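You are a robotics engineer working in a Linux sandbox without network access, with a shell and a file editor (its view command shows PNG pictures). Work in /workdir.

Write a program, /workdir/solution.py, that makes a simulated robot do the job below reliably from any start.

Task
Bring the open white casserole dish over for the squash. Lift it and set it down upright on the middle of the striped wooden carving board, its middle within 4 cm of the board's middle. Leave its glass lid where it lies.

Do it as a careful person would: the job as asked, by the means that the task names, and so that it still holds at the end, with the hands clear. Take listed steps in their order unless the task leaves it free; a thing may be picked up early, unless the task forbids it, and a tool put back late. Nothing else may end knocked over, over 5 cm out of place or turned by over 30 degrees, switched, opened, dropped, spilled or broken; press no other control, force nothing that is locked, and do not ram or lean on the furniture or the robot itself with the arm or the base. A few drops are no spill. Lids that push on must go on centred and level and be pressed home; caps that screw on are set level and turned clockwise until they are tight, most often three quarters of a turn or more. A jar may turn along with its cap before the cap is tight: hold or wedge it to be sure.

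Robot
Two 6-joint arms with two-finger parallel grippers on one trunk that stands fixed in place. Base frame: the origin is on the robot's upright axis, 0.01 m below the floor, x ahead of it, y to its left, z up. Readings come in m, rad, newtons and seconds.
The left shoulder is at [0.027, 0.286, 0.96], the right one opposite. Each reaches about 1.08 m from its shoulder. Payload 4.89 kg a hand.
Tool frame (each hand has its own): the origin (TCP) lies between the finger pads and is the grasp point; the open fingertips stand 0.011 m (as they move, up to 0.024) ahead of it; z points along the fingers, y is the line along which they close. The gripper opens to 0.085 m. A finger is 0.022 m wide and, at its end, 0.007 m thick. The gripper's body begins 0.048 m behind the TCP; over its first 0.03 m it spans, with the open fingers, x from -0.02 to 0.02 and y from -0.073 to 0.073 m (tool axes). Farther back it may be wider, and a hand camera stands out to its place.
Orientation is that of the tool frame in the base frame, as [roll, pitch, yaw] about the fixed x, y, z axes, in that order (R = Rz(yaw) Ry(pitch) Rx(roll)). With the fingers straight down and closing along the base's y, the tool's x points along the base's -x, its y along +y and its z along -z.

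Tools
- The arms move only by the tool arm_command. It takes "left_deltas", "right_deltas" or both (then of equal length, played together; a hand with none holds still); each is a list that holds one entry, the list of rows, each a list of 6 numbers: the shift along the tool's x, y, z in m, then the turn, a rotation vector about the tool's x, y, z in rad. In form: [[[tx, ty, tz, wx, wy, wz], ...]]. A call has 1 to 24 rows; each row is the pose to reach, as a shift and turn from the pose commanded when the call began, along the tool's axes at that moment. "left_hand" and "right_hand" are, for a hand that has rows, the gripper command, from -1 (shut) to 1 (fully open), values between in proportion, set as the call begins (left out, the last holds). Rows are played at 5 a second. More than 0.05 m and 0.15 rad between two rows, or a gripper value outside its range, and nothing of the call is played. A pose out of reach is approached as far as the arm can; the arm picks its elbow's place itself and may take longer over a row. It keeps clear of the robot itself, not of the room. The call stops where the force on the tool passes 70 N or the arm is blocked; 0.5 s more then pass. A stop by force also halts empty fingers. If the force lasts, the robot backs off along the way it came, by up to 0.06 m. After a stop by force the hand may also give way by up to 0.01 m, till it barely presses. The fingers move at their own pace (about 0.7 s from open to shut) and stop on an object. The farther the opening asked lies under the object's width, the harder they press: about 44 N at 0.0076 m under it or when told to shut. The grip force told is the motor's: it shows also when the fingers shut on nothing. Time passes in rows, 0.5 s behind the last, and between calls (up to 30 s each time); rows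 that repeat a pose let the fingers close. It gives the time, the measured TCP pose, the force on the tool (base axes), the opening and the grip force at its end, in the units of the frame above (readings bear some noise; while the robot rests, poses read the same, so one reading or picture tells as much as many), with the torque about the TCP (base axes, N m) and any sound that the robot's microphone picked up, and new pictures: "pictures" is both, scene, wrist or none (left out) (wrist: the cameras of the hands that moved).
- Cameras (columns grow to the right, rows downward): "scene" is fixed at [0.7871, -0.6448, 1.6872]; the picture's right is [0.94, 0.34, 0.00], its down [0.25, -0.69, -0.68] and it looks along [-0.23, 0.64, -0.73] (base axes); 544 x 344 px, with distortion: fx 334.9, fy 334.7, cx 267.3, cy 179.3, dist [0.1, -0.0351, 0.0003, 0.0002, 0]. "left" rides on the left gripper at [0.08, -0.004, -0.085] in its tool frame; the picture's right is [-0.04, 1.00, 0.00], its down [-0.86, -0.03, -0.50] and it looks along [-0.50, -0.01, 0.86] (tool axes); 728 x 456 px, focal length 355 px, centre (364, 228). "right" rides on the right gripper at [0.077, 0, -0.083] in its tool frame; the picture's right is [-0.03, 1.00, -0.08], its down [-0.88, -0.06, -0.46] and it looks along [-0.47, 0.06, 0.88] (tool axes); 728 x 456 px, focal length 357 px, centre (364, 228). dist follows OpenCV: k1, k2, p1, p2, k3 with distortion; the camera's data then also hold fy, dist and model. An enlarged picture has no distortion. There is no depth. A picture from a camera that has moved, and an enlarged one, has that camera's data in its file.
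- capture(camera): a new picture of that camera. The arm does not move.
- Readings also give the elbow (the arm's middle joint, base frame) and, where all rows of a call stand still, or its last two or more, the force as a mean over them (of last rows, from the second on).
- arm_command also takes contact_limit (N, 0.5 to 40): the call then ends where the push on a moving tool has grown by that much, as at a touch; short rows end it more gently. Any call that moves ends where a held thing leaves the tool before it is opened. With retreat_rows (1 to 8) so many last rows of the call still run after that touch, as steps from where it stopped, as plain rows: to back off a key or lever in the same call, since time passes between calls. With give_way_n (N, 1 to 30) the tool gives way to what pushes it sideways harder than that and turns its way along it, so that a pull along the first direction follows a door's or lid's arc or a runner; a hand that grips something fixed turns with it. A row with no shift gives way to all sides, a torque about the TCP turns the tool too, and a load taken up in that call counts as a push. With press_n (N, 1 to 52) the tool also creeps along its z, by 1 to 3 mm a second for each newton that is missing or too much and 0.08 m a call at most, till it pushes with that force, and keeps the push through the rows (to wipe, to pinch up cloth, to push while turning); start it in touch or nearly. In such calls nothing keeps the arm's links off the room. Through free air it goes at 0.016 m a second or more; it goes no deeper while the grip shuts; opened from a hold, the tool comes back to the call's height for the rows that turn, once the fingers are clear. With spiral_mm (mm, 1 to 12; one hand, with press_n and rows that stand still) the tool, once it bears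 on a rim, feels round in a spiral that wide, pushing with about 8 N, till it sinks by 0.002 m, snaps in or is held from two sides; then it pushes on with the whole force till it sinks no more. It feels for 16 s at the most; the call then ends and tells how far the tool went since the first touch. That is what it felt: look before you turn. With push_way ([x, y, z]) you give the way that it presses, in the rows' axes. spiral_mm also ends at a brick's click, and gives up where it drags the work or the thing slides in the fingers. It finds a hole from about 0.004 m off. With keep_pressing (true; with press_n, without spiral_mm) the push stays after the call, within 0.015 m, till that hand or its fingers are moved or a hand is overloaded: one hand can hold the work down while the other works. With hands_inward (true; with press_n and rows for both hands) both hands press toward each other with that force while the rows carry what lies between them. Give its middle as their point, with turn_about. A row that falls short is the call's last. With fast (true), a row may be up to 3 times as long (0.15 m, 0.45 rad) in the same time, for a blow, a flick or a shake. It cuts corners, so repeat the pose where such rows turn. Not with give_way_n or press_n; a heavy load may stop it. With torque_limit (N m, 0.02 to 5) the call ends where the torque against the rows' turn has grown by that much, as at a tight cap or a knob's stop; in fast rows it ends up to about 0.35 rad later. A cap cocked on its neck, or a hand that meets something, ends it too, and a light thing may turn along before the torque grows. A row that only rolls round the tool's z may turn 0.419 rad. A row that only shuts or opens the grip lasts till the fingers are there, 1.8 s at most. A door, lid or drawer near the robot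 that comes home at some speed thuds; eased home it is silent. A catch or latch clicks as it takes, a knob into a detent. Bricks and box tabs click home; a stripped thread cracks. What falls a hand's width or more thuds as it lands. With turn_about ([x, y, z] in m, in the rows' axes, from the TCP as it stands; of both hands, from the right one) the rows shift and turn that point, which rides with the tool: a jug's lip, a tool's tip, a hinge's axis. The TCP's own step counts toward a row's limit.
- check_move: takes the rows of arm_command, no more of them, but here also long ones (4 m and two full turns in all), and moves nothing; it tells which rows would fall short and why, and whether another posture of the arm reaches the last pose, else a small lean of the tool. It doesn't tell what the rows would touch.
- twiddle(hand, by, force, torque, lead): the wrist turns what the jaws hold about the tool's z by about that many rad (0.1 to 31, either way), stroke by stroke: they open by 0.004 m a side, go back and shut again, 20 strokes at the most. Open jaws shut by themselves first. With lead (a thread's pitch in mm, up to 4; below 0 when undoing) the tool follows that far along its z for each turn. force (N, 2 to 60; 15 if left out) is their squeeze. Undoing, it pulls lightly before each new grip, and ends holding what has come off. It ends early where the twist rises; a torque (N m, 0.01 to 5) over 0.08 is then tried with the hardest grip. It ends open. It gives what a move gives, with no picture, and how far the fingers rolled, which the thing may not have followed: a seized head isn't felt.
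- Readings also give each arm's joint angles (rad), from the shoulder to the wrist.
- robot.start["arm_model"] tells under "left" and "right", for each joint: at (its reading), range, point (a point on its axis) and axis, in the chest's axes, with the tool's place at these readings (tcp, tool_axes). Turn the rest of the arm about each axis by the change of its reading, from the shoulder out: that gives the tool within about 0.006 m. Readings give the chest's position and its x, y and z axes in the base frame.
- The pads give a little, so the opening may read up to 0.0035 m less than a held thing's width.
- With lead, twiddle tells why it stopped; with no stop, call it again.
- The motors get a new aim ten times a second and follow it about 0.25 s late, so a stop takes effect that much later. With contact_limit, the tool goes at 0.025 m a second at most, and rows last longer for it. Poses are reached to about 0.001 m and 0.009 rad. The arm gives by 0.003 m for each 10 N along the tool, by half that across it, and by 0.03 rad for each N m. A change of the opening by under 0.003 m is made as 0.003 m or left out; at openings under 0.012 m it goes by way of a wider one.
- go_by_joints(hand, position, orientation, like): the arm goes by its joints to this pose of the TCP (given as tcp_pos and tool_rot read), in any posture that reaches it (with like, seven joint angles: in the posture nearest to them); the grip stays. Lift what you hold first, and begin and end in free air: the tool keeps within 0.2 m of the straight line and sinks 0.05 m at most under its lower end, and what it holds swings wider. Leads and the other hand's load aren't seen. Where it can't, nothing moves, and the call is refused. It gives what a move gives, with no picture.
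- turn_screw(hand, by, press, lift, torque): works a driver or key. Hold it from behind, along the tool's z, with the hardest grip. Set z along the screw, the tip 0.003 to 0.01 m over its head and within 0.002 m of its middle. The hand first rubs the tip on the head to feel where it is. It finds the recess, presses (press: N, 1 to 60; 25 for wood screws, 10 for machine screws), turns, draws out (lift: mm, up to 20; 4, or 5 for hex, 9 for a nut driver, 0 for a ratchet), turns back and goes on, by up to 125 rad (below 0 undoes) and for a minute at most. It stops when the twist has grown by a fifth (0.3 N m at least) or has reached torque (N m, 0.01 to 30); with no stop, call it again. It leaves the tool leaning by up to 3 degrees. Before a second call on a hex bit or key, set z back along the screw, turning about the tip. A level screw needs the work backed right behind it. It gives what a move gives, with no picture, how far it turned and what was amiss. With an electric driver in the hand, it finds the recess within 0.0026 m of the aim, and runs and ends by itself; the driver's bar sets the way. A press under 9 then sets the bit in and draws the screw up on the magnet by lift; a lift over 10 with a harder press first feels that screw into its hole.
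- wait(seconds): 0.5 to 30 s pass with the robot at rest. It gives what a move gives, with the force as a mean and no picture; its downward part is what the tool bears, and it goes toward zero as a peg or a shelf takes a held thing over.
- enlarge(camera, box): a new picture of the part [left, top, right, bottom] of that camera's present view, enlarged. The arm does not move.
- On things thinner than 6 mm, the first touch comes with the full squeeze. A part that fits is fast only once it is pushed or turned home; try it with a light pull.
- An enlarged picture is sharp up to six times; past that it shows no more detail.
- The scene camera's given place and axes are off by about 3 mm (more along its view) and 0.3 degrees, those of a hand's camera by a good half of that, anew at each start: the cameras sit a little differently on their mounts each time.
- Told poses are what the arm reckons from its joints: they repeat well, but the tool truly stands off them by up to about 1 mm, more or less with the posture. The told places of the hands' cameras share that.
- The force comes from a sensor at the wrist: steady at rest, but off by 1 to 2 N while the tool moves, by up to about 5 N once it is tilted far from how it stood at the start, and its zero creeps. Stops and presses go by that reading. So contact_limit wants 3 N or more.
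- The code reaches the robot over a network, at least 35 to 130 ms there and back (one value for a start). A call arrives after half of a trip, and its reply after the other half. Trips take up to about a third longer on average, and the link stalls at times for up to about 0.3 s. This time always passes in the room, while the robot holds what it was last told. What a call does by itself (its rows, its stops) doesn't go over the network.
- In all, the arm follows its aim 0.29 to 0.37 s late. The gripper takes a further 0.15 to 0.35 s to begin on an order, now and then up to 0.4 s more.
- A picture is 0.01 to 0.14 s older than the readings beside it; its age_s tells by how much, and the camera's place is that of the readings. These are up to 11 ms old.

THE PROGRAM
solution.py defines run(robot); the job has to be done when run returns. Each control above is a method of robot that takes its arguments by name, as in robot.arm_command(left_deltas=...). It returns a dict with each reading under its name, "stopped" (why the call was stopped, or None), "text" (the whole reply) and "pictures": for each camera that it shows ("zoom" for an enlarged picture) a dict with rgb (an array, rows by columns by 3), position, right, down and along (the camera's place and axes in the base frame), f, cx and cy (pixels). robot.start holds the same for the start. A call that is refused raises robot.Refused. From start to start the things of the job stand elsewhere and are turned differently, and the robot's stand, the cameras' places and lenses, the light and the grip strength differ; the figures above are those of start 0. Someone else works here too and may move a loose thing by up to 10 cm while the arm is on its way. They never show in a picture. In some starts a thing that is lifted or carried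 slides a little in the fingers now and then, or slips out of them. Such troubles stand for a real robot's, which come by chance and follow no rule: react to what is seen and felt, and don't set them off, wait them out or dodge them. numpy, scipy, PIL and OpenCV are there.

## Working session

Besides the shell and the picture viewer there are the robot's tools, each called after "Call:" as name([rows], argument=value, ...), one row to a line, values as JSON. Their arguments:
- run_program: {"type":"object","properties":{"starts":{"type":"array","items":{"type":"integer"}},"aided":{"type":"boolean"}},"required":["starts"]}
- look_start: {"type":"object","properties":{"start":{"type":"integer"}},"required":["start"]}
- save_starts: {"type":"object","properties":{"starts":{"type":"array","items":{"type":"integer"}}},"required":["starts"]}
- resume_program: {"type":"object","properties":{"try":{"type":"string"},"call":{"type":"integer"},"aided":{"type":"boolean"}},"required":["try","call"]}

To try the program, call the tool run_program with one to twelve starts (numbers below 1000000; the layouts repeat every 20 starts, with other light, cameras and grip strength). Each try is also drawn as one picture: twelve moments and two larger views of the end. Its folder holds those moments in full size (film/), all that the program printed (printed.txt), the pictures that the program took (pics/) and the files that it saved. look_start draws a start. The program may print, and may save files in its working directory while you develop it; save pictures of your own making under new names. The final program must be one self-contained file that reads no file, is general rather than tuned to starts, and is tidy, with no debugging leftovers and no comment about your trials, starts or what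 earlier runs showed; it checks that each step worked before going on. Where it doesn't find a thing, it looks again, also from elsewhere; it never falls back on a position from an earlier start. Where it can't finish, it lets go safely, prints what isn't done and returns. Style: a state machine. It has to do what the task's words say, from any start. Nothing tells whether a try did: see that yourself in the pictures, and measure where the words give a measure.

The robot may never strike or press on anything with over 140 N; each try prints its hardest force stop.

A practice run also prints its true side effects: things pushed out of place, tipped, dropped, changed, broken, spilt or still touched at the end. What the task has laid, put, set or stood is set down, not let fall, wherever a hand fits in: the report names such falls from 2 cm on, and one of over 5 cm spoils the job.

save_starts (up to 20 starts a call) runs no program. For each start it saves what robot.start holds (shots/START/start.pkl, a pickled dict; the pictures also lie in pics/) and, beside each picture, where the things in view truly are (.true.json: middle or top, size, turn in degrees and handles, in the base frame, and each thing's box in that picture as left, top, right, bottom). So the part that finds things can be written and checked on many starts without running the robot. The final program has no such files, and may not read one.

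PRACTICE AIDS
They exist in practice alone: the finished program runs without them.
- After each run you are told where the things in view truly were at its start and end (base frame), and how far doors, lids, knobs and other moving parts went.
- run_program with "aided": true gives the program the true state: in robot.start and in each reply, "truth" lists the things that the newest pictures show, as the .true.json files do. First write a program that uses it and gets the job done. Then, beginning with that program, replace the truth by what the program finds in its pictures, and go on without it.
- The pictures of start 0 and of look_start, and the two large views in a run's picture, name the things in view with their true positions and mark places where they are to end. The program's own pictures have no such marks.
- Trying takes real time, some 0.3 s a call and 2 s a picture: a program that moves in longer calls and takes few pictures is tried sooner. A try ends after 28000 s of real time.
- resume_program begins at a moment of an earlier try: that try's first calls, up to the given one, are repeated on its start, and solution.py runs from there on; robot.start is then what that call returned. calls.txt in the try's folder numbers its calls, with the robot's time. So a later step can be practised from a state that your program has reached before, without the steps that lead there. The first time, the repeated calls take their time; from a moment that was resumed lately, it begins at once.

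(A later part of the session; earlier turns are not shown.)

Call:
run_program(starts=[2,3,4,5,6,7,8,9,10,11,12,13], aided=true)

```text
start 2: the program ran to its end; ended at 32 s after 13 calls; force stops 0; side effects: none; picture: runs/004_start2/film.png
truly, at the start (base frame, m): casserole dish middle [0.582, -0.225, 0.955], turned -24.0 degrees; carving board top [0.687, 0.209, 0.955], turned 89.0 degrees; carving board middle [0.687, 0.199, 0.935], turned 89.0 degrees
truly, at the end (base frame, m): casserole dish middle [0.687, 0.2, 0.995], turned -24.0 degrees; carving board top [0.687, 0.209, 0.955], turned 89.0 degrees
truly, parts that move: salt jar clasp turns from 0 (shut) to 100 (open) degrees: 0 at the start, 0 to 0 on the way, 0 at the end; salt jar lid turns from 0 (shut) to 125 (open) degrees: -0 at the start, -0 to -0 on the way, -0 at the end
2, 0.13, -0.04] o0.0399 r[0.54, -0.32, 0.984] F[0.1, -0.3, 0.2] T[0.04, 0.0, 0.0] o0.0403  cas[0.582, -0.225, 0.955] y-24 t0 car[0.687, 0.199, 0.935] y89 t0  
4 arm_ 11.9 l[0.624, -0.131, 0.984] F[-0.4, -3.8, 0.3] T[0.54, 0.29, -0.31] o0.0105 r[0.54, -0.319, 0.984] F[0.5, 1.3, 1.1] T[0.19, 0.42, 0.24] o0.0107  cas[0.582, -0.225, 0.955] y-24 t0 car[0.687, 0.199, 0.935] y89 t0  
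5 arm_ 14.3 l[0.624, -0.131, 1.049] F[-1.3, -4.8, -6.6] T[0.22, 0.09, -0.11] o0.0105 r[0.54, -0.319, 1.05] F[1.3, 2.6, -6.9] T[0.08, -0.11, -0.06] o0.0107  cas[0.582, -0.225, 1.021] y-24 t0 car[0.687, 0.199, 0.935] y89 t0  
6 wait 15.4 l[0.624, -0.131, 1.049] F[-1.1, -4.9, -6.6] T[0.23, 0.12, -0.11] o0.0105 r[0.54, -0.319, 1.05] F[1.2, 2.5, -7.2] T[0.1, -0.12, -0.04] o0.0107  cas[0.582, -0.225, 1.021] y-24 t0 car[0.687, 0.199, 0.935] y89 t0  
7 arm_ 20.2 l[0.729, 0.294, 1.05] F[-1.9, -6.1, -7.0] T[0.22, -0.1, -0.17] o0.0105 r[0.645, 0.106, 1.05] F[2.3, 3.3, -6.8] T[0.32, 0.02, -0.03] o0.0107  cas[0.687, 0.2, 1.021] y-24 t0 car[0.687, 0.199, 0.935] y89 t0  
8 wait 21.3 l[0.729, 0.294, 1.049] F[-1.9, -6.1, -6.8] T[0.23, -0.07, -0.16] o0.0105 r[0.645, 0.105, 1.05] F[2.3, 2.8, -6.4] T[0.33, 0.03, -0.02] o0.0107  cas[0.687, 0.199, 1.021] y-24 t0 car[0.687, 0.199, 0.935] y89 t0  
9 arm_ 24.1 l[0.729, 0.293, 1.024] F[-0.8, -5.6, -5.8] T[0.24, 0.12, 0.0] o0.0105 r[0.645, 0.105, 1.024] F[1.5, 3.0, -6.3] T[0.13, -0.01, 0.05] o0.0107  cas[0.687, 0.199, 0.996] y-24 t0 car[0.687, 0.199, 0.935] y89 t0 stopped in row 11 (right hand): the force on the tool changed by as much as was asked; the commanded pose now lies on the row's line, as far along as the tool got 
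10 wait 25.1 l[0.729, 0.293, 1.024] F[-0.6, -5.4, -5.7] T[0.25, 0.1, 0.0] o0.0105 r[0.645, 0.106, 1.024] F[1.4, 3.3, -6.2] T[0.11, -0.02, 0.04] o0.0107  cas[0.687, 0.199, 0.996] y-24 t0 car[0.687, 0.199, 0.935] y89 t0  
11 arm_ 27.0 l[0.729, 0.293, 1.024] F[0.7, -1.3, 0.5] T[0.22, 0.1, -0.04] o0.0399 r[0.645, 0.105, 1.024] F[-0.4, -0.8, 0.2] T[0.09, -0.06, -0.01] o0.0403  cas[0.687, 0.2, 0.995] y-24 t0 car[0.687, 0.199, 0.935] y89 t0  
12 arm_ 29.1 l[0.736, 0.31, 1.109] F[0.6, -1.5, -0.1] T[0.22, 0.09, -0.06] o0.0399 r[0.637, 0.088, 1.11] F[-0.1, -0.7, -0.8] T[0.12, -0.03, -0.01] o0.0403  cas[0.687, 0.2, 0.995] y-24 t0 car[0.687, 0.199, 0.935] y89 t0  
13 arm_ 32.2 l[0.502, 0.298, 1.371] F[-0.3, -1.0, -0.4] T[0.14, -0.03, -0.02] o0.0853 r[0.48, -0.101, 1.34] F[0.0, 0.5, 0.6] T[-0.07, -0.02, -0.01] o0.0848  cas[0.687, 0.2, 0.995] y-24 t0

start 3: the program ran to its end; ended at 34 s after 14 calls; force stops 0; side effects: none; picture: runs/004_start3/film.png
truly, at the start (base frame, m): casserole dish middle [0.575, -0.139, 0.965], turned -6.0 degrees; carving board top [0.574, 0.301, 0.963], turned 98.0 degrees; carving board middle [0.575, 0.291, 0.943], turned 98.0 degrees; pepper jar cap middle [0.881, 0.451, 1.112], turned 59.0 degrees; salt jar clasp middle [0.81, 0.259, 1.009], turned to 0.0 degrees (shut 0.0, open 100.0); salt jar lid middle [0.827, 0.299, 1.004], turned to -0.0 degrees (shut 0.0, open 125.0); salt jar middle [0.827, 0.299, 0.96], turned -22.0 degrees; squash half middle [0.475, 0.701, 0.961], turned 95.0 degrees; pepper jar middle [0.881, 0.451, 1.022], turned 59.0 degrees; oil bottle cap middle [0.959, 0.368, 1.16], turned 73.0 degrees; squash half middle [0.624, 0.729, 0.957], turned 66.0 degrees
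truly, at the end (base frame, m): casserole dish middle [0.635, -0.158, 0.965], turned -7.0 degrees; carving board top [0.574, 0.301, 0.963], turned 98.0 degrees; carving board middle [0.575, 0.291, 0.943], turned 98.0 degrees
truly, parts that move: salt jar clasp turns from 0 (shut) to 100 (open) degrees: 0 at the start, 0 to 0 on the way, 0 at the end; salt jar lid turns from 0 (shut) to 125 (open) degrees: -0 at the start, -0 to -0 on the way, -0 at the end
 the tool changed by as much as was asked; the commanded pose now lies on the row's line, as far along as the tool got 
4 arm_ 10.3 l[0.587, -0.027, 1.031] F[-0.9, 0.1, 0.7] T[0.05, -0.13, 0.02] o0.0 r[0.564, -0.25, 1.032] F[0.2, -0.2, 1.2] T[-0.04, 0.02, 0.02] o0.0  cas[0.635, -0.158, 0.965] y-7 t0 car[0.575, 0.291, 0.943] y98 t0  
5 arm_ 12.7 l[0.587, -0.027, 1.095] F[-0.5, -0.1, -0.4] T[0.02, -0.09, -0.01] o0.0 r[0.563, -0.25, 1.097] F[-0.1, -0.5, -0.1] T[0.04, -0.02, -0.02] o0.0  cas[0.635, -0.158, 0.965] y-7 t0 car[0.575, 0.291, 0.943] y98 t0  
6 wait 13.8 l[0.587, -0.027, 1.095] F[-0.8, 0.3, -0.4] T[-0.03, -0.12, 0.01] o0.0 r[0.563, -0.25, 1.097] F[0.2, -0.4, 0.1] T[0.02, 0.01, -0.01] o0.0  cas[0.635, -0.158, 0.965] y-7 t0 car[0.575, 0.291, 0.943] y98 t0  
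7 arm_ 18.7 l[0.586, 0.403, 1.095] F[-0.5, -0.6, -0.1] T[0.09, -0.09, 0.01] o0.0 r[0.564, 0.179, 1.098] F[0.4, -0.6, 0.4] T[0.05, 0.06, 0.04] o0.0  cas[0.635, -0.158, 0.965] y-7 t0 car[0.575, 0.291, 0.943] y98 t0  
8 wait 19.8 l[0.586, 0.403, 1.095] F[-0.9, -0.7, 0.1] T[0.1, -0.14, 0.02] o0.0 r[0.564, 0.179, 1.098] F[0.2, -0.4, 0.3] T[0.03, 0.02, 0.03] o0.0  cas[0.635, -0.158, 0.965] y-7 t0 car[0.575, 0.291, 0.943] y98 t0  
9 arm_ 25.2 l[0.587, 0.402, 1.026] F[-0.4, 0.0, 0.5] T[0.02, -0.06, 0.01] o0.0 r[0.564, 0.179, 1.029] F[-0.1, -0.2, 0.7] T[-0.02, -0.02, 0.05] o0.0  cas[0.635, -0.158, 0.965] y-7 t0 car[0.575, 0.291, 0.943] y98 t0  
10 arm_ 26.3 l[0.587, 0.403, 1.021] F[-0.5, 0.1, 0.5] T[0.02, -0.09, 0.03] o0.0 r[0.565, 0.179, 1.023] F[0.4, -0.2, 1.1] T[-0.03, 0.04, 0.04] o0.0  cas[0.635, -0.158, 0.965] y-7 t0 car[0.575, 0.291, 0.943] y98 t0  
11 wait 27.4 l[0.587, 0.403, 1.021] F[-0.7, 0.4, 0.3] T[-0.03, -0.12, 0.03] o0.0 r[0.565, 0.179, 1.023] F[0.0, -0.2, 1.0] T[-0.04, -0.02, 0.02] o0.0  cas[0.635, -0.158, 0.965] y-7 t0 car[0.575, 0.291, 0.943] y98 t0  
12 arm_ 28.8 l[0.587, 0.403, 1.021] F[-0.4, 0.3, 0.3] T[-0.01, -0.08, 0.01] o0.04 r[0.565, 0.179, 1.023] F[0.1, -0.3, 1.0] T[-0.02, 0.0, 0.03] o0.04  cas[0.635, -0.158, 0.965] y-7 t0 car[0.575, 0.291, 0.943] y98 t0  
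13 arm_ 30.9 l[0.588, 0.421, 1.105] F[-0.8, 0.0, 0.3] T[0.02, -0.14, 0.01] o0.04 r[0.562, 0.162, 1.108] F[0.0, -0.3, 0.0] T[0.01, 0.0, 0.0] o0.04  cas[0.635, -0.158, 0.965] y-7 t0 car[0.575, 0.291, 0.943] y98 t0  
14 arm_ 34.1 l[0.5, 0.3, 1.37] F[-0.1, -0.4, 0.2] T[0.07, -0.03, -0.01] o0.0852 r[0.479, -0.102, 1.341] F[0.4, -0.3, -0.9] T[0.02, 0.06, -0.01] o0.0852  cas[0.635, -0.158, 0.965] y-7 t0 car[0.575, 0.291, 0.943] y98 t0

start 4: the program ran to its end; ended at 35 s after 15 calls; force stops 0; side effects: none; picture: runs/004_start4/film.png
truly, at the start (base frame, m): casserole dish middle [0.565, -0.238, 0.961], turned 6.0 degrees; carving board top [0.668, 0.198, 0.961], turned 92.0 degrees; carving board middle [0.669, 0.188, 0.941], turned 92.0 degrees; pepper jar middle [0.916, 0.316, 1.019], turned 40.0 degrees
truly, at the end (base frame, m): casserole dish middle [0.67, 0.188, 1.001], turned 6.0 degrees; carving board top [0.668, 0.198, 0.961], turned 92.0 degrees
, 0.2, -0.7] T[-0.07, -0.02, 0.01] o0.0396 r[0.641, -0.36, 0.99] F[0.2, 0.5, 0.2] T[-0.08, 0.01, 0.02] o0.0399  cas[0.629, -0.258, 0.961] y7 t0 car[0.669, 0.188, 0.941] y92 t0  
6 arm_ 14.5 l[0.616, -0.156, 0.99] F[-0.7, -1.8, 0.5] T[0.3, 0.39, 0.02] o0.0105 r[0.641, -0.359, 0.99] F[0.3, 2.9, 0.5] T[-0.18, -0.89, -0.28] o0.0105  cas[0.629, -0.258, 0.961] y7 t0 car[0.669, 0.188, 0.941] y92 t0  
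7 arm_ 17.1 l[0.617, -0.156, 1.054] F[-0.4, -2.6, -7.3] T[-0.07, -0.12, 0.17] o0.0105 r[0.641, -0.359, 1.054] F[0.2, 3.0, -7.2] T[-0.07, 0.11, -0.21] o0.0105  cas[0.63, -0.258, 1.026] y6 t0 car[0.669, 0.188, 0.941] y92 t0  
8 wait 18.3 l[0.616, -0.156, 1.054] F[0.6, -2.7, -7.1] T[-0.04, -0.09, 0.23] o0.0105 r[0.642, -0.359, 1.055] F[-0.4, 2.8, -6.8] T[-0.06, 0.12, -0.16] o0.0105  cas[0.63, -0.258, 1.026] y6 t0 car[0.669, 0.188, 0.941] y92 t0  
9 arm_ 23.2 l[0.657, 0.29, 1.054] F[-0.6, -2.8, -6.5] T[-0.08, -0.3, 0.13] o0.0105 r[0.681, 0.087, 1.054] F[1.5, 3.1, -7.0] T[-0.05, 0.39, -0.26] o0.0105  cas[0.67, 0.189, 1.026] y6 t0 car[0.669, 0.188, 0.941] y92 t0  
10 wait 24.4 l[0.657, 0.29, 1.054] F[-0.7, -3.4, -6.3] T[-0.01, -0.3, 0.14] o0.0105 r[0.681, 0.087, 1.055] F[1.4, 3.1, -7.0] T[-0.06, 0.36, -0.27] o0.0105  cas[0.67, 0.189, 1.026] y6 t0 car[0.669, 0.188, 0.941] y92 t0  
11 arm_ 27.2 l[0.657, 0.29, 1.03] F[-0.2, -1.1, -5.6] T[-0.03, 0.07, 0.04] o0.0105 r[0.681, 0.088, 1.03] F[0.5, 1.0, -5.8] T[-0.01, 0.2, -0.02] o0.0105  cas[0.67, 0.189, 1.001] y6 t0 car[0.669, 0.188, 0.941] y92 t0 stopped in row 11 (left hand): the force on the tool changed by as much as was asked; the commanded pose now lies on the row's line, as far along as the tool got 
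12 wait 28.3 l[0.657, 0.289, 1.03] F[-0.7, -2.3, -7.4] T[-0.02, -0.22, 0.07] o0.0105 r[0.681, 0.087, 1.03] F[0.7, 2.6, -5.4] T[0.12, 0.25, -0.26] o0.0105  cas[0.67, 0.188, 1.001] y6 t0 car[0.669, 0.188, 0.941] y92 t0  
13 arm_ 29.9 l[0.656, 0.29, 1.03] F[-0.2, -0.2, -1.3] T[-0.02, -0.04, 0.0] o0.0399 r[0.682, 0.087, 1.03] F[0.6, 0.3, 0.0] T[-0.03, 0.07, 0.01] o0.0399  cas[0.67, 0.188, 1.001] y6 t0 car[0.669, 0.188, 0.941] y92 t0  
14 arm_ 32.0 l[0.654, 0.308, 1.115] F[0.2, 0.1, -1.0] T[-0.05, 0.0, -0.03] o0.0399 r[0.684, 0.069, 1.115] F[0.0, 0.7, -0.5] T[-0.07, 0.0, 0.01] o0.0399  cas[0.67, 0.188, 1.001] y6 t0 car[0.669, 0.188, 0.941] y92 t0  
15 arm_ 35.2 l[0.502, 0.3, 1.371] F[0.9, -0.5, -0.6] T[0.08, 0.14, -0.01] o0.0852 r[0.48, -0.103, 1.339] F[0.3, 0.5, -0.3] T[-0.06, 0.05, -0.01] o0.0852  cas[0.67, 0.188, 1.001] y6 t0

start 5: the program ran to its end; ended at 34 s after 13 calls; force stops 0; side effects: none; picture: runs/004_start5/film.png
truly, at the start (base frame, m): casserole dish middle [0.667, -0.124, 0.951], turned 151.0 degrees; carving board top [0.619, 0.346, 0.948], turned 101.0 degrees; carving board middle [0.621, 0.337, 0.928], turned 101.0 degrees; pepper jar cap middle [0.86, 0.463, 1.096], turned 21.0 degrees
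truly, at the end (base frame, m): casserole dish middle [0.622, 0.337, 0.991], turned 151.0 degrees; carving board top [0.619, 0.346, 0.948], turned 101.0 degrees
truly, parts that move: salt jar clasp turns from 0 (shut) to 100 (open) degrees: 0 at the start, 0 to 0 on the way, 0 at the end; salt jar lid turns from 0 (shut) to 125 (open) degrees: -0 at the start, -0 to -0 on the way, -0 at the end
.218, 0.982] F[-0.5, 0.6, 0.1] T[-0.08, -0.06, -0.02] o0.0403  cas[0.667, -0.124, 0.951] y151 t0 car[0.621, 0.337, 0.928] y101 t0  
4 arm_ 12.5 l[0.72, -0.028, 0.98] F[-0.8, -2.6, 0.1] T[-0.06, -0.18, 0.23] o0.0108 r[0.615, -0.218, 0.981] F[1.4, 2.9, -0.1] T[-0.27, -0.74, -0.27] o0.0112  cas[0.667, -0.124, 0.951] y151 t0 car[0.621, 0.337, 0.928] y101 t0  
5 arm_ 15.0 l[0.72, -0.029, 1.046] F[-1.8, -2.5, -7.7] T[-0.09, 0.08, -0.06] o0.0108 r[0.615, -0.218, 1.047] F[1.8, 2.4, -7.9] T[0.11, -0.07, -0.03] o0.0112  cas[0.667, -0.124, 1.016] y151 t0 car[0.621, 0.337, 0.928] y101 t0  
6 wait 16.2 l[0.72, -0.029, 1.046] F[-1.6, -2.5, -7.9] T[-0.06, 0.08, -0.06] o0.0108 r[0.615, -0.218, 1.047] F[1.6, 2.6, -7.7] T[0.07, -0.07, -0.02] o0.0112  cas[0.667, -0.124, 1.016] y151 t0 car[0.621, 0.337, 0.928] y101 t0  
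7 arm_ 21.3 l[0.673, 0.432, 1.047] F[-2.2, -4.1, -8.2] T[-0.05, -0.1, 0.02] o0.0108 r[0.569, 0.243, 1.047] F[1.8, 3.9, -7.0] T[0.15, -0.03, 0.03] o0.0112  cas[0.621, 0.337, 1.017] y151 t0 car[0.621, 0.337, 0.928] y101 t0  
8 wait 22.4 l[0.673, 0.433, 1.047] F[-2.0, -3.2, -8.2] T[-0.08, -0.14, -0.01] o0.0108 r[0.569, 0.243, 1.047] F[1.6, 3.0, -7.0] T[0.18, 0.01, 0.01] o0.0112  cas[0.621, 0.338, 1.017] y151 t0 car[0.621, 0.337, 0.928] y101 t0  
9 arm_ 25.3 l[0.673, 0.432, 1.02] F[-1.3, -1.5, -6.5] T[-0.06, -0.01, 0.06] o0.0108 r[0.569, 0.243, 1.021] F[0.9, 2.2, -7.0] T[0.05, 0.04, -0.01] o0.0112  cas[0.621, 0.337, 0.991] y151 t0 car[0.621, 0.337, 0.928] y101 t0 stopped in row 11 (left hand): the force on the tool changed by as much as was asked; the commanded pose now lies on the row's line, as far along as the tool got 
10 wait 26.4 l[0.674, 0.432, 1.02] F[-0.9, -1.5, -6.2] T[-0.05, 0.01, -0.01] o0.0108 r[0.569, 0.243, 1.022] F[0.6, 1.6, -7.3] T[0.08, 0.07, 0.0] o0.0112  cas[0.621, 0.337, 0.991] y151 t0 car[0.621, 0.337, 0.928] y101 t0  
11 arm_ 27.9 l[0.674, 0.433, 1.021] F[0.1, -0.5, -0.2] T[0.08, 0.02, 0.0] o0.0403 r[0.568, 0.242, 1.022] F[0.3, 0.4, -0.3] T[-0.02, 0.04, 0.01] o0.0403  cas[0.622, 0.337, 0.991] y151 t0 car[0.621, 0.337, 0.928] y101 t0  
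12 arm_ 30.0 l[0.682, 0.449, 1.105] F[-0.4, -0.3, -0.3] T[0.06, -0.05, 0.01] o0.0403 r[0.56, 0.225, 1.107] F[0.0, 0.8, -0.2] T[-0.09, -0.01, -0.02] o0.0403  cas[0.622, 0.337, 0.991] y151 t0 car[0.621, 0.337, 0.928] y101 t0  
13 arm_ 33.6 l[0.501, 0.298, 1.37] F[-0.8, 0.0, -0.4] T[0.01, -0.09, 0.01] o0.0853 r[0.48, -0.1, 1.342] F[-0.3, 0.5, -0.5] T[-0.07, -0.02, 0.01] o0.0853  cas[0.622, 0.337, 0.991] y151 t0

start 6: the program ran to its end; ended at 32 s after 13 calls; force stops 0; side effects: none; picture: runs/004_start6/film.png
truly, at the start (base frame, m): casserole dish middle [0.564, -0.186, 0.953], turned -173.0 degrees; carving board top [0.605, 0.309, 0.95], turned 99.0 degrees; carving board middle [0.607, 0.3, 0.93], turned 99.0 degrees; pepper jar cap middle [0.845, 0.493, 1.099], turned -6.0 degrees; salt jar lid middle [0.888, 0.349, 0.991], turned to -0.0 degrees (shut 0.0, open 125.0)
truly, at the end (base frame, m): casserole dish middle [0.606, 0.3, 0.993], turned -173.0 degrees; carving board top [0.605, 0.309, 0.95], turned 99.0 degrees; carving board middle [0.607, 0.3, 0.93], turned 99.0 degrees
truly, parts that move: salt jar lid turns from 0 (shut) to 125 (open) degrees: -0 at the start, -0 to -0 on the way, -0 at the end; salt jar clasp turns from 0 (shut) to 100 (open) degrees: 0 at the start, 0 to 0 on the way, 0 at the end
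02, 0.03] o0.0396 r[0.578, -0.294, 0.984] F[-0.1, -0.3, 0.5] T[0.03, 0.0, 0.02] o0.0405  cas[0.564, -0.186, 0.953] y-173 t0 car[0.607, 0.3, 0.93] y99 t0  
4 arm_ 11.4 l[0.551, -0.078, 0.984] F[0.2, -3.4, 0.3] T[0.03, -0.11, 0.04] o0.0112 r[0.578, -0.293, 0.984] F[0.4, 1.6, 0.4] T[0.04, 0.4, 0.15] o0.0112  cas[0.564, -0.186, 0.953] y-173 t0 car[0.607, 0.3, 0.93] y99 t0  
5 arm_ 13.9 l[0.551, -0.078, 1.049] F[0.3, -2.7, -7.3] T[-0.02, 0.02, -0.03] o0.0112 r[0.577, -0.293, 1.049] F[-0.6, 1.9, -7.8] T[0.12, -0.07, 0.02] o0.0112  cas[0.563, -0.186, 1.019] y-173 t0 car[0.607, 0.3, 0.93] y99 t0  
6 wait 15.0 l[0.551, -0.078, 1.049] F[0.3, -3.1, -7.7] T[-0.04, -0.03, -0.05] o0.0112 r[0.577, -0.294, 1.049] F[-0.7, 1.9, -8.1] T[0.12, -0.05, 0.03] o0.0112  cas[0.564, -0.186, 1.019] y-173 t0 car[0.607, 0.3, 0.93] y99 t0  
7 arm_ 20.2 l[0.594, 0.408, 1.049] F[-0.2, -4.1, -7.7] T[0.07, -0.16, -0.17] o0.0112 r[0.62, 0.193, 1.049] F[0.0, 2.4, -7.5] T[0.24, 0.11, -0.03] o0.0112  cas[0.606, 0.3, 1.018] y-173 t0 car[0.607, 0.3, 0.93] y99 t0  
8 wait 21.3 l[0.594, 0.408, 1.049] F[-0.4, -4.2, -7.7] T[0.09, -0.21, -0.17] o0.0112 r[0.62, 0.193, 1.049] F[0.3, 2.6, -7.6] T[0.2, 0.2, -0.01] o0.0112  cas[0.606, 0.3, 1.018] y-173 t0 car[0.607, 0.3, 0.93] y99 t0  
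9 arm_ 24.1 l[0.594, 0.409, 1.024] F[-1.5, -1.9, -4.5] T[0.03, -0.53, 0.16] o0.0112 r[0.621, 0.193, 1.024] F[-2.0, 0.9, -4.5] T[0.17, -0.58, -0.2] o0.0112  cas[0.606, 0.301, 0.993] y-173 t0 car[0.607, 0.3, 0.93] y99 t0 stopped in row 11 (right hand): the force on the tool changed by as much as was asked; the commanded pose now lies on the row's line, as far along as the tool got 
10 wait 25.2 l[0.594, 0.408, 1.024] F[1.4, -3.4, -5.2] T[-0.06, 0.09, 0.06] o0.0112 r[0.621, 0.193, 1.024] F[-0.6, 2.3, -5.3] T[0.11, 0.11, -0.01] o0.0112  cas[0.607, 0.3, 0.993] y-173 t0 car[0.607, 0.3, 0.93] y99 t0  
11 arm_ 26.6 l[0.593, 0.409, 1.024] F[0.6, -0.3, 0.1] T[0.02, 0.06, 0.0] o0.04 r[0.621, 0.192, 1.024] F[-0.5, 0.1, 0.1] T[0.01, -0.05, 0.0] o0.04  cas[0.606, 0.3, 0.993] y-173 t0 car[0.607, 0.3, 0.93] y99 t0  
12 arm_ 28.7 l[0.592, 0.426, 1.109] F[0.2, -0.3, -0.2] T[0.03, 0.01, -0.01] o0.04 r[0.623, 0.174, 1.109] F[-0.2, -0.1, -0.4] T[0.04, -0.01, 0.0] o0.04  cas[0.606, 0.3, 0.993] y-173 t0 car[0.607, 0.3, 0.93] y99 t0  
13 arm_ 31.9 l[0.502, 0.298, 1.371] F[-0.9, 0.5, 0.4] T[-0.1, -0.13, 0.0] o0.0851 r[0.478, -0.101, 1.34] F[-0.6, 0.4, 0.6] T[-0.05, -0.07, 0.02] o0.0851  cas[0.606, 0.3, 0.993] y-173 t0 car[0.607, 0.3, 0.93] y99 t0

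start 7: the program ran to its end; ended at 33 s after 13 calls; force stops 0; side effects: none; picture: runs/004_start7/film.png
truly, at the start (base frame, m): casserole dish middle [0.562, -0.201, 0.955], turned 25.0 degrees; carving board top [0.616, 0.281, 0.957], turned 94.0 degrees; carving board middle [0.617, 0.271, 0.937], turned 94.0 degrees; salt jar lid middle [0.867, 0.28, 0.998], turned to -0.0 degrees (shut 0.0, open 125.0); salt jar clasp middle [0.875, 0.238, 1.003], turned to 0.0 degrees (shut 0.0, open 100.0); salt jar middle [0.867, 0.28, 0.954], turned 11.0 degrees; pan cupboard first drawer middle [0.618, 0.4, 0.759], slid to 0.0 (shut 0.0, open 0.38); pepper jar middle [0.895, 0.476, 1.016], turned 37.0 degrees
truly, at the end (base frame, m): casserole dish middle [0.618, 0.271, 0.995], turned 24.0 degrees; carving board top [0.616, 0.281, 0.957], turned 94.0 degrees; carving board middle [0.617, 0.271, 0.937], turned 94.0 degrees
truly, parts that move: salt jar lid turns from 0 (shut) to 125 (open) degrees: -0 at the start, -0 to -0 on the way, -0 at the end; salt jar clasp turns from 0 (shut) to 100 (open) degrees: 0 at the start, 0 to 0 on the way, 0 at the end; pan cupboard first drawer slides from 0 (shut) to 380 (open) mm: 0 at the start, 0 to 0 on the way, 0 at the end
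602, -0.288, 0.981] F[0.2, 0.0, 0.2] T[0.0, 0.03, 0.03] o0.0405  cas[0.562, -0.201, 0.955] y25 t0 car[0.617, 0.271, 0.937] y94 t0  
4 arm_ 12.1 l[0.521, -0.114, 0.982] F[0.4, -0.6, 0.1] T[-0.02, 0.05, 0.1] o0.0101 r[0.602, -0.288, 0.981] F[0.0, 1.1, -0.2] T[0.03, -0.02, -0.05] o0.0101  cas[0.562, -0.201, 0.955] y25 t0 car[0.617, 0.271, 0.937] y94 t0  
5 arm_ 14.6 l[0.522, -0.114, 1.046] F[0.5, -2.1, -5.2] T[0.01, 0.07, 0.03] o0.0101 r[0.602, -0.287, 1.046] F[-0.7, 2.3, -5.8] T[-0.03, -0.08, -0.13] o0.0101  cas[0.562, -0.201, 1.02] y25 t0 car[0.617, 0.271, 0.937] y94 t0  
6 wait 15.7 l[0.522, -0.114, 1.046] F[-0.4, -0.7, -5.5] T[0.04, 0.0, 0.04] o0.0101 r[0.603, -0.288, 1.046] F[0.0, 1.0, -5.7] T[-0.02, -0.03, -0.13] o0.0101  cas[0.563, -0.201, 1.02] y25 t0 car[0.617, 0.271, 0.937] y94 t0  
7 arm_ 21.1 l[0.576, 0.358, 1.046] F[0.3, -3.0, -4.7] T[0.16, -0.35, 0.07] o0.0101 r[0.657, 0.185, 1.045] F[-0.5, 2.6, -5.6] T[-0.05, 0.3, -0.14] o0.0101  cas[0.617, 0.271, 1.02] y24 t0 car[0.617, 0.271, 0.937] y94 t0  
8 wait 22.2 l[0.576, 0.358, 1.046] F[0.8, -3.1, -4.8] T[0.12, -0.21, 0.05] o0.0101 r[0.657, 0.185, 1.045] F[-0.8, 2.3, -6.1] T[0.01, 0.17, -0.15] o0.0101  cas[0.617, 0.271, 1.019] y24 t0 car[0.617, 0.271, 0.937] y94 t0  
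9 arm_ 24.9 l[0.577, 0.358, 1.022] F[0.1, -0.7, -4.0] T[0.14, -0.21, 0.05] o0.0101 r[0.658, 0.185, 1.021] F[-0.2, 0.3, -4.3] T[-0.06, 0.09, -0.12] o0.0101  cas[0.618, 0.271, 0.995] y24 t0 car[0.617, 0.271, 0.937] y94 t0 stopped in row 11 (left hand): the force on the tool changed by as much as was asked; the commanded pose now lies on the row's line, as far along as the tool got 
10 wait 26.0 l[0.577, 0.358, 1.022] F[0.5, -2.1, -4.0] T[0.09, -0.15, 0.05] o0.0101 r[0.658, 0.184, 1.021] F[-0.7, 2.0, -5.4] T[-0.06, 0.11, -0.15] o0.0101  cas[0.618, 0.271, 0.996] y24 t0 car[0.617, 0.271, 0.937] y94 t0  
11 arm_ 27.5 l[0.577, 0.358, 1.022] F[0.0, 0.0, -0.2] T[0.0, 0.01, 0.02] o0.0405 r[0.658, 0.184, 1.021] F[-0.2, 0.3, -0.5] T[-0.03, -0.03, 0.0] o0.0405  cas[0.618, 0.271, 0.995] y24 t0 car[0.617, 0.271, 0.937] y94 t0  
12 arm_ 29.7 l[0.569, 0.374, 1.107] F[0.0, -0.1, 0.0] T[0.03, 0.01, 0.0] o0.0405 r[0.665, 0.168, 1.106] F[0.0, -0.2, -1.1] T[0.08, 0.0, 0.01] o0.0405  cas[0.618, 0.271, 0.995] y24 t0 car[0.617, 0.271, 0.937] y94 t0  
13 arm_ 33.2 l[0.501, 0.3, 1.37] F[0.0, 0.4, 0.5] T[-0.07, -0.02, 0.0] o0.0851 r[0.48, -0.102, 1.339] F[0.4, 0.3, -0.6] T[-0.04, 0.08, 0.01] o0.0851  cas[0.618, 0.271, 0.995] y24 t0 car[0.617, 0.271, 0.937] y94 t0

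start 8: the program ran to its end; ended at 32 s after 13 calls; force stops 0; side effects: none; picture: runs/004_start8/film.png
truly, at the start (base frame, m): casserole dish middle [0.669, -0.257, 0.962], turned -8.0 degrees; carving board top [0.581, 0.224, 0.962], turned 98.0 degrees; carving board middle [0.582, 0.214, 0.942], turned 98.0 degrees
truly, at the end (base frame, m): casserole dish middle [0.583, 0.214, 1.002], turned -8.0 degrees; carving board top [0.581, 0.224, 0.962], turned 98.0 degrees; pepper jar cap middle [0.821, 0.406, 1.111], turned -18.0 degrees; carving board middle [0.582, 0.214, 0.942], turned 98.0 degrees
truly, parts that move: salt jar clasp turns from 0 (shut) to 100 (open) degrees: 0 at the start, 0 to 0 on the way, 0 at the end; salt jar lid turns from 0 (shut) to 125 (open) degrees: -0 at the start, -0 to -0 on the way, -0 at the end
-0.358, 0.991] F[0.3, 0.4, 0.2] T[-0.07, 0.01, 0.04] o0.0403  cas[0.669, -0.257, 0.962] y-8 t0 car[0.582, 0.214, 0.942] y98 t0  
4 arm_ 12.1 l[0.684, -0.156, 0.991] F[0.1, -0.1, -0.6] T[-0.1, -0.44, 0.04] o0.0107 r[0.655, -0.358, 0.991] F[0.7, 0.4, 0.6] T[-0.02, 0.26, -0.03] o0.0107  cas[0.669, -0.257, 0.962] y-8 t0 car[0.582, 0.214, 0.942] y98 t0  
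5 arm_ 14.6 l[0.683, -0.157, 1.055] F[1.6, -2.0, -6.5] T[-0.1, 0.12, 0.1] o0.0107 r[0.654, -0.358, 1.056] F[-0.7, 2.6, -6.4] T[-0.1, 0.02, 0.08] o0.0105  cas[0.669, -0.258, 1.027] y-8 t0 car[0.582, 0.214, 0.942] y98 t0  
6 wait 15.7 l[0.683, -0.157, 1.055] F[1.8, -2.5, -6.4] T[-0.08, 0.16, 0.1] o0.0107 r[0.655, -0.358, 1.056] F[-0.4, 2.9, -6.5] T[-0.11, 0.06, 0.1] o0.0105  cas[0.669, -0.258, 1.027] y-8 t0 car[0.582, 0.214, 0.942] y98 t0  
7 arm_ 21.0 l[0.596, 0.315, 1.055] F[0.1, -2.3, -6.8] T[-0.02, -0.12, -0.08] o0.0107 r[0.568, 0.114, 1.055] F[1.1, 2.7, -5.4] T[-0.01, 0.26, -0.09] o0.0107  cas[0.583, 0.214, 1.027] y-8 t0 car[0.582, 0.214, 0.942] y98 t0  
8 wait 22.1 l[0.596, 0.315, 1.055] F[0.4, -2.8, -6.9] T[0.0, -0.11, -0.08] o0.0107 r[0.568, 0.114, 1.055] F[0.9, 2.6, -5.6] T[0.06, 0.25, -0.07] o0.0107  cas[0.583, 0.214, 1.026] y-8 t0 car[0.582, 0.214, 0.942] y98 t0  
9 arm_ 24.7 l[0.597, 0.315, 1.031] F[0.3, -0.6, -3.0] T[0.13, 0.23, -0.06] o0.0107 r[0.568, 0.114, 1.031] F[-0.2, -0.2, -4.5] T[0.03, 0.03, 0.03] o0.0107  cas[0.583, 0.214, 1.003] y-8 t0 car[0.582, 0.214, 0.942] y98 t0 stopped in row 11 (right hand): the force on the tool changed by as much as was asked; the commanded pose now lies on the row's line, as far along as the tool got 
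10 wait 25.8 l[0.597, 0.315, 1.031] F[0.6, -3.0, -6.6] T[-0.08, -0.14, -0.06] o0.0107 r[0.568, 0.114, 1.031] F[0.8, 3.1, -5.4] T[0.08, 0.32, -0.02] o0.0107  cas[0.583, 0.214, 1.003] y-8 t0 car[0.582, 0.214, 0.942] y98 t0  
11 arm_ 27.3 l[0.597, 0.315, 1.031] F[1.4, 0.0, 0.2] T[0.02, 0.19, -0.05] o0.0403 r[0.568, 0.113, 1.031] F[0.6, 0.9, 0.4] T[-0.15, 0.08, 0.04] o0.0403  cas[0.583, 0.214, 1.002] y-8 t0 car[0.582, 0.214, 0.942] y98 t0  
12 arm_ 29.4 l[0.599, 0.333, 1.116] F[0.7, 0.1, -0.8] T[-0.03, 0.1, -0.03] o0.0403 r[0.565, 0.094, 1.116] F[-0.1, 0.6, 0.4] T[-0.1, -0.04, 0.01] o0.0403  cas[0.583, 0.214, 1.002] y-8 t0 car[0.582, 0.214, 0.942] y98 t0  
13 arm_ 32.3 l[0.501, 0.298, 1.371] F[0.8, 0.6, -0.2] T[-0.06, 0.11, 0.01] o0.0853 r[0.476, -0.1, 1.34] F[-0.4, 0.7, 0.1] T[-0.1, -0.04, 0.02] o0.0848  cas[0.583, 0.214, 1.002] y-8 t0 car[0.582, 0.214, 0.942] y98 t0

start 9: the program ran to its end; ended at 34 s after 13 calls; force stops 0; side effects: none; picture: runs/004_start9/film.png
truly, at the start (base frame, m): casserole dish middle [0.788, -0.174, 0.955], turned 14.0 degrees; carving board top [0.652, 0.293, 0.954], turned 101.0 degrees; carving board middle [0.654, 0.284, 0.934], turned 101.0 degrees; salt jar lid middle [0.918, 0.322, 0.995], turned to -0.0 degrees (shut 0.0, open 125.0)
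truly, at the end (base frame, m): casserole dish middle [0.654, 0.284, 0.995], turned 14.0 degrees; carving board top [0.652, 0.293, 0.954], turned 101.0 degrees
truly, parts that move: salt jar lid turns from 0 (shut) to 125 (open) degrees: -0 at the start, -0 to -0 on the way, -0 at the end; salt jar clasp turns from 0 (shut) to 100 (open) degrees: 0 at the start, 0 to 0 on the way, 0 at the end
.0] T[-0.03, 0.04, 0.0] o0.0403 r[0.813, -0.273, 0.983] F[0.0, 0.0, 0.4] T[0.01, 0.0, 0.03] o0.0403  cas[0.788, -0.174, 0.955] y14 t0 car[0.654, 0.284, 0.934] y101 t0  
4 arm_ 12.7 l[0.764, -0.075, 0.983] F[-0.3, 1.1, 1.2] T[0.29, -0.1, -0.07] o0.0101 r[0.813, -0.274, 0.983] F[0.8, -0.7, 0.0] T[0.3, 0.1, -0.07] o0.0104  cas[0.788, -0.174, 0.955] y14 t0 car[0.654, 0.284, 0.934] y101 t0  
5 arm_ 15.2 l[0.764, -0.075, 1.048] F[0.2, 0.2, -6.9] T[0.16, 0.02, -0.08] o0.0101 r[0.813, -0.273, 1.048] F[0.5, -0.7, -5.5] T[0.06, 0.11, -0.01] o0.0104  cas[0.788, -0.173, 1.02] y14 t0 car[0.654, 0.284, 0.934] y101 t0  
6 wait 16.3 l[0.764, -0.075, 1.048] F[0.0, 0.9, -7.1] T[0.11, 0.04, -0.06] o0.0101 r[0.813, -0.273, 1.048] F[0.5, -1.2, -6.0] T[0.12, 0.05, 0.0] o0.0104  cas[0.788, -0.173, 1.02] y14 t0 car[0.654, 0.284, 0.934] y101 t0  
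7 arm_ 21.7 l[0.629, 0.383, 1.047] F[-0.7, -0.1, -7.7] T[0.15, -0.26, -0.2] o0.0101 r[0.679, 0.185, 1.048] F[1.5, -0.3, -4.7] T[0.18, 0.43, -0.17] o0.0104  cas[0.653, 0.284, 1.019] y14 t0 car[0.654, 0.284, 0.934] y101 t0  
8 wait 22.9 l[0.629, 0.383, 1.048] F[0.0, 1.1, -6.7] T[0.01, -0.01, -0.1] o0.0101 r[0.68, 0.185, 1.048] F[1.0, -1.5, -5.6] T[0.23, 0.17, -0.08] o0.0104  cas[0.654, 0.285, 1.019] y14 t0 car[0.654, 0.284, 0.934] y101 t0  
9 arm_ 25.7 l[0.63, 0.383, 1.022] F[-0.4, 0.6, -5.3] T[0.13, -0.33, 0.13] o0.0101 r[0.679, 0.185, 1.023] F[0.8, -0.8, -4.6] T[0.2, -0.16, -0.25] o0.0104  cas[0.653, 0.284, 0.995] y14 t0 car[0.654, 0.284, 0.934] y101 t0 stopped in row 11 (right hand): the force on the tool changed by as much as was asked; the commanded pose now lies on the row's line, as far along as the tool got 
10 wait 26.8 l[0.63, 0.383, 1.022] F[-0.6, 0.6, -5.6] T[0.03, -0.12, -0.1] o0.0101 r[0.679, 0.185, 1.023] F[0.8, -1.0, -6.0] T[0.13, 0.04, -0.02] o0.0104  cas[0.654, 0.284, 0.995] y14 t0 car[0.654, 0.284, 0.934] y101 t0  
11 arm_ 28.4 l[0.63, 0.383, 1.022] F[0.4, -0.2, 0.3] T[0.03, 0.05, 0.0] o0.0396 r[0.679, 0.185, 1.023] F[0.0, -0.1, 0.3] T[0.02, 0.0, 0.03] o0.04  cas[0.654, 0.284, 0.995] y14 t0 car[0.654, 0.284, 0.934] y101 t0  
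12 arm_ 30.5 l[0.624, 0.401, 1.108] F[0.3, -0.3, 0.3] T[0.07, 0.04, -0.01] o0.0396 r[0.684, 0.167, 1.108] F[0.1, 0.7, -0.6] T[-0.07, 0.01, -0.01] o0.04  cas[0.654, 0.284, 0.995] y14 t0 car[0.654, 0.284, 0.934] y101 t0  
13 arm_ 34.1 l[0.5, 0.3, 1.371] F[-0.1, 0.6, 0.9] T[-0.08, -0.03, 0.01] o0.0851 r[0.479, -0.1, 1.34] F[0.1, -0.2, -0.2] T[0.05, 0.03, -0.02] o0.0851  cas[0.654, 0.284, 0.995] y14 t0

start 10: the program ran to its end; ended at 34 s after 13 calls; force stops 0; side effects: none; picture: runs/004_start10/film.png
truly, at the start (base frame, m): casserole dish middle [0.659, -0.228, 0.951], turned -16.0 degrees; carving board top [0.693, 0.249, 0.95], turned 91.0 degrees; carving board middle [0.694, 0.239, 0.93], turned 91.0 degrees
truly, at the end (base frame, m): casserole dish middle [0.694, 0.238, 0.991], turned -16.0 degrees; carving board top [0.693, 0.249, 0.95], turned 91.0 degrees
truly, parts that move: salt jar lid turns from 0 (shut) to 125 (open) degrees: -0 at the start, -0 to -0 on the way, -0 at the end; salt jar clasp turns from 0 (shut) to 100 (open) degrees: 0 at the start, 0 to 0 on the way, 0 at the end
-0.07, 0.1, 0.0] o0.0405 r[0.631, -0.328, 0.98] F[0.8, -0.6, 0.1] T[0.08, 0.12, 0.04] o0.04  cas[0.659, -0.228, 0.951] y-16 t0 car[0.694, 0.239, 0.93] y91 t0  
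4 arm_ 12.6 l[0.688, -0.13, 0.98] F[-0.9, -2.1, -0.2] T[-0.26, -0.36, 0.08] o0.0108 r[0.631, -0.327, 0.98] F[1.0, 1.8, -0.3] T[-0.11, -0.64, -0.08] o0.0103  cas[0.659, -0.228, 0.951] y-16 t0 car[0.694, 0.239, 0.93] y91 t0  
5 arm_ 15.0 l[0.687, -0.129, 1.045] F[-0.9, -3.2, -6.8] T[-0.09, -0.02, -0.04] o0.0108 r[0.63, -0.327, 1.045] F[2.6, 3.0, -7.4] T[0.07, 0.25, -0.02] o0.0103  cas[0.658, -0.228, 1.016] y-16 t0 car[0.694, 0.239, 0.93] y91 t0  
6 wait 16.1 l[0.687, -0.13, 1.045] F[-1.0, -2.9, -6.6] T[-0.11, 0.05, -0.09] o0.0108 r[0.63, -0.327, 1.045] F[2.5, 3.0, -7.7] T[0.02, 0.19, 0.02] o0.0103  cas[0.658, -0.228, 1.016] y-16 t0 car[0.694, 0.239, 0.93] y91 t0  
7 arm_ 21.2 l[0.722, 0.337, 1.045] F[-1.2, -3.6, -6.0] T[-0.09, -0.09, -0.12] o0.0108 r[0.665, 0.141, 1.044] F[2.8, 3.0, -7.8] T[0.02, 0.32, 0.04] o0.0092  cas[0.693, 0.238, 1.016] y-16 t1 car[0.694, 0.239, 0.93] y91 t0  
8 wait 22.2 l[0.722, 0.337, 1.045] F[-1.1, -3.7, -5.5] T[-0.1, -0.06, -0.11] o0.0108 r[0.665, 0.141, 1.044] F[3.0, 3.2, -7.9] T[0.0, 0.34, 0.02] o0.0092  cas[0.693, 0.238, 1.016] y-16 t1 car[0.694, 0.239, 0.93] y91 t0  
9 arm_ 24.9 l[0.722, 0.337, 1.021] F[-0.7, -1.8, -6.3] T[-0.08, 0.01, 0.01] o0.0108 r[0.665, 0.141, 1.02] F[2.0, 1.8, -7.8] T[-0.01, 0.17, 0.04] o0.0092  cas[0.693, 0.238, 0.992] y-16 t1 car[0.694, 0.239, 0.93] y91 t0 stopped in row 10 (left hand): the force on the tool changed by as much as was asked; the commanded pose now lies on the row's line, as far along as the tool got 
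10 wait 25.9 l[0.723, 0.337, 1.022] F[-1.4, -3.0, -5.9] T[-0.05, -0.01, -0.03] o0.0108 r[0.665, 0.141, 1.019] F[2.8, 3.1, -7.5] T[-0.05, 0.26, -0.05] o0.0092  cas[0.694, 0.238, 0.992] y-16 t0 car[0.694, 0.239, 0.93] y91 t0  
11 arm_ 28.2 l[0.722, 0.337, 1.022] F[0.3, 0.3, -0.3] T[-0.06, 0.05, -0.01] o0.0405 r[0.665, 0.14, 1.02] F[0.9, -0.8, -0.7] T[0.13, 0.12, 0.04] o0.04  cas[0.694, 0.238, 0.991] y-16 t0 car[0.694, 0.239, 0.93] y91 t0  
12 arm_ 30.3 l[0.727, 0.355, 1.106] F[0.6, 0.3, -0.6] T[-0.06, 0.09, -0.04] o0.0405 r[0.66, 0.122, 1.105] F[1.3, -0.4, -0.9] T[0.09, 0.17, 0.04] o0.04  cas[0.694, 0.238, 0.991] y-16 t0 car[0.694, 0.239, 0.93] y91 t0  
13 arm_ 33.6 l[0.502, 0.299, 1.371] F[0.1, 0.8, 0.0] T[-0.1, 0.0, 0.0] o0.0851 r[0.48, -0.104, 1.338] F[-0.2, -0.1, -0.3] T[0.01, 0.0, -0.01] o0.0849  cas[0.694, 0.238, 0.991] y-16 t0

start 11: the program ran to its end; ended at 33 s after 13 calls; force stops 0; side effects: none; picture: runs/004_start11/film.png
truly, at the start (base frame, m): casserole dish middle [0.625, -0.221, 0.952], turned -10.0 degrees; carving board top [0.675, 0.24, 0.95], turned 97.0 degrees; carving board middle [0.676, 0.23, 0.93], turned 97.0 degrees; pan cupboard first drawer middle [0.671, 0.358, 0.751], slid to 0.0 (shut 0.0, open 0.38)
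truly, at the end (base frame, m): casserole dish middle [0.676, 0.234, 0.992], turned -10.0 degrees; carving board top [0.675, 0.24, 0.95], turned 97.0 degrees
truly, parts that move: pan cupboard first drawer slides from 0 (shut) to 380 (open) mm: 0 at the start, 0 to 0 on the way, 0 at the end; salt jar clasp turns from 0 (shut) to 100 (open) degrees: 0 at the start, 0 to 0 on the way, 0 at the end; salt jar lid turns from 0 (shut) to 125 (open) degrees: -0 at the start, -0 to -0 on the way, -0 at the end
.02] o0.0399 r[0.607, -0.327, 0.982] F[-0.8, 0.0, -0.8] T[0.03, -0.14, 0.0] o0.0405  cas[0.625, -0.221, 0.952] y-10 t0 car[0.676, 0.23, 0.93] y97 t0  
4 arm_ 12.9 l[0.643, -0.116, 0.983] F[1.3, -0.6, 0.9] T[-0.34, -0.45, 0.77] o0.0112 r[0.606, -0.326, 0.982] F[-1.3, 0.5, -0.1] T[0.35, -0.44, -0.66] o0.0112  cas[0.625, -0.221, 0.952] y-10 t0 car[0.676, 0.23, 0.93] y97 t0  
5 arm_ 15.4 l[0.644, -0.114, 1.045] F[1.2, 3.4, -14.7] T[1.3, -0.15, -0.05] o0.0095 r[0.606, -0.328, 1.049] F[-1.4, -3.5, -0.9] T[0.21, -0.16, 0.08] o0.0109  cas[0.625, -0.216, 1.009] y-10 t4 car[0.676, 0.23, 0.93] y97 t0  
6 wait 16.6 l[0.644, -0.114, 1.045] F[0.6, 3.2, -14.2] T[1.26, -0.19, -0.01] o0.0095 r[0.606, -0.328, 1.049] F[-1.3, -3.5, -1.0] T[0.29, -0.19, 0.07] o0.0109  cas[0.624, -0.216, 1.009] y-10 t4 car[0.676, 0.23, 0.93] y97 t0  
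7 arm_ 21.7 l[0.695, 0.338, 1.045] F[1.6, 6.6, -14.8] T[1.14, -0.2, -0.02] o0.0095 r[0.658, 0.124, 1.049] F[-1.7, -7.7, 0.1] T[0.62, -0.16, -0.02] o0.0109  cas[0.676, 0.235, 1.009] y-10 t4 car[0.676, 0.23, 0.93] y97 t0  
8 wait 22.9 l[0.695, 0.338, 1.045] F[1.4, 6.6, -15.7] T[1.4, -0.56, 0.03] o0.0095 r[0.658, 0.124, 1.049] F[-1.3, -7.9, 1.3] T[0.6, 0.21, -0.11] o0.0109  cas[0.676, 0.235, 1.009] y-10 t4 car[0.676, 0.23, 0.93] y97 t0  
9 arm_ 24.8 l[0.696, 0.338, 1.033] F[0.4, 3.1, -6.7] T[-0.23, 0.19, -0.08] o0.0095 r[0.658, 0.124, 1.038] F[-0.3, -3.3, -2.1] T[0.23, -0.25, -0.04] o0.0109  cas[0.676, 0.236, 0.998] y-11 t4 car[0.676, 0.23, 0.93] y97 t0 stopped in row 7 (right hand): the force on the tool changed by as much as was asked; the commanded pose now lies on the row's line, as far along as the tool got 
10 wait 25.9 l[0.696, 0.338, 1.033] F[0.8, 3.5, -6.3] T[-0.05, 0.19, 0.09] o0.0095 r[0.658, 0.124, 1.038] F[-1.5, -3.0, -0.5] T[0.07, -0.27, -0.07] o0.0109  cas[0.677, 0.236, 0.997] y-11 t4 car[0.676, 0.23, 0.93] y97 t0  
11 arm_ 27.5 l[0.696, 0.337, 1.034] F[0.2, 0.2, 0.7] T[-0.02, 0.02, 0.01] o0.0405 r[0.658, 0.124, 1.038] F[-0.9, -0.6, -0.7] T[0.09, -0.16, 0.0] o0.0399  cas[0.676, 0.234, 0.992] y-10 t0 car[0.676, 0.23, 0.93] y97 t0  
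12 arm_ 29.6 l[0.697, 0.352, 1.119] F[0.1, 0.1, -0.4] T[-0.03, 0.01, -0.01] o0.0405 r[0.655, 0.107, 1.123] F[-0.7, -0.2, -1.0] T[0.04, -0.12, -0.02] o0.0399  cas[0.676, 0.234, 0.992] y-10 t0 car[0.676, 0.23, 0.93] y97 t0  
13 arm_ 33.0 l[0.5, 0.301, 1.371] F[0.7, -0.5, 0.3] T[0.08, 0.07, -0.04] o0.0852 r[0.482, -0.096, 1.343] F[-0.1, 0.2, -0.6] T[-0.02, 0.02, -0.04] o0.0848  cas[0.676, 0.234, 0.992] y-10 t0

start 12: the program ran to its end; ended at 32 s after 13 calls; force stops 0; side effects: none; picture: runs/004_start12/film.png
truly, at the start (base frame, m): casserole dish middle [0.562, -0.286, 0.953], turned 171.0 degrees; carving board top [0.675, 0.186, 0.951], turned 89.0 degrees; carving board middle [0.675, 0.176, 0.931], turned 89.0 degrees; pan cupboard second drawer middle [0.643, -0.138, 0.752], slid to 0.0 (shut 0.0, open 0.38); pepper jar cap middle [0.94, 0.325, 1.099], turned 57.0 degrees
truly, at the end (base frame, m): casserole dish middle [0.673, 0.172, 0.993], turned 170.0 degrees; carving board top [0.675, 0.186, 0.951], turned 89.0 degrees
truly, parts that move: pan cupboard second drawer slides from 0 (shut) to 380 (open) mm: 0 at the start, 0 to 0 on the way, 0 at the end; salt jar lid turns from 0 (shut) to 125 (open) degrees: -0 at the start, -0 to -0 on the way, -0 at the end; salt jar clasp turns from 0 (shut) to 100 (open) degrees: 0 at the start, 0 to 0 on the way, 0 at the end
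, -0.392, 0.985] F[-0.7, 0.5, 0.2] T[-0.08, -0.11, -0.01] o0.04  cas[0.562, -0.286, 0.953] y171 t0 car[0.675, 0.176, 0.931] y89 t0  
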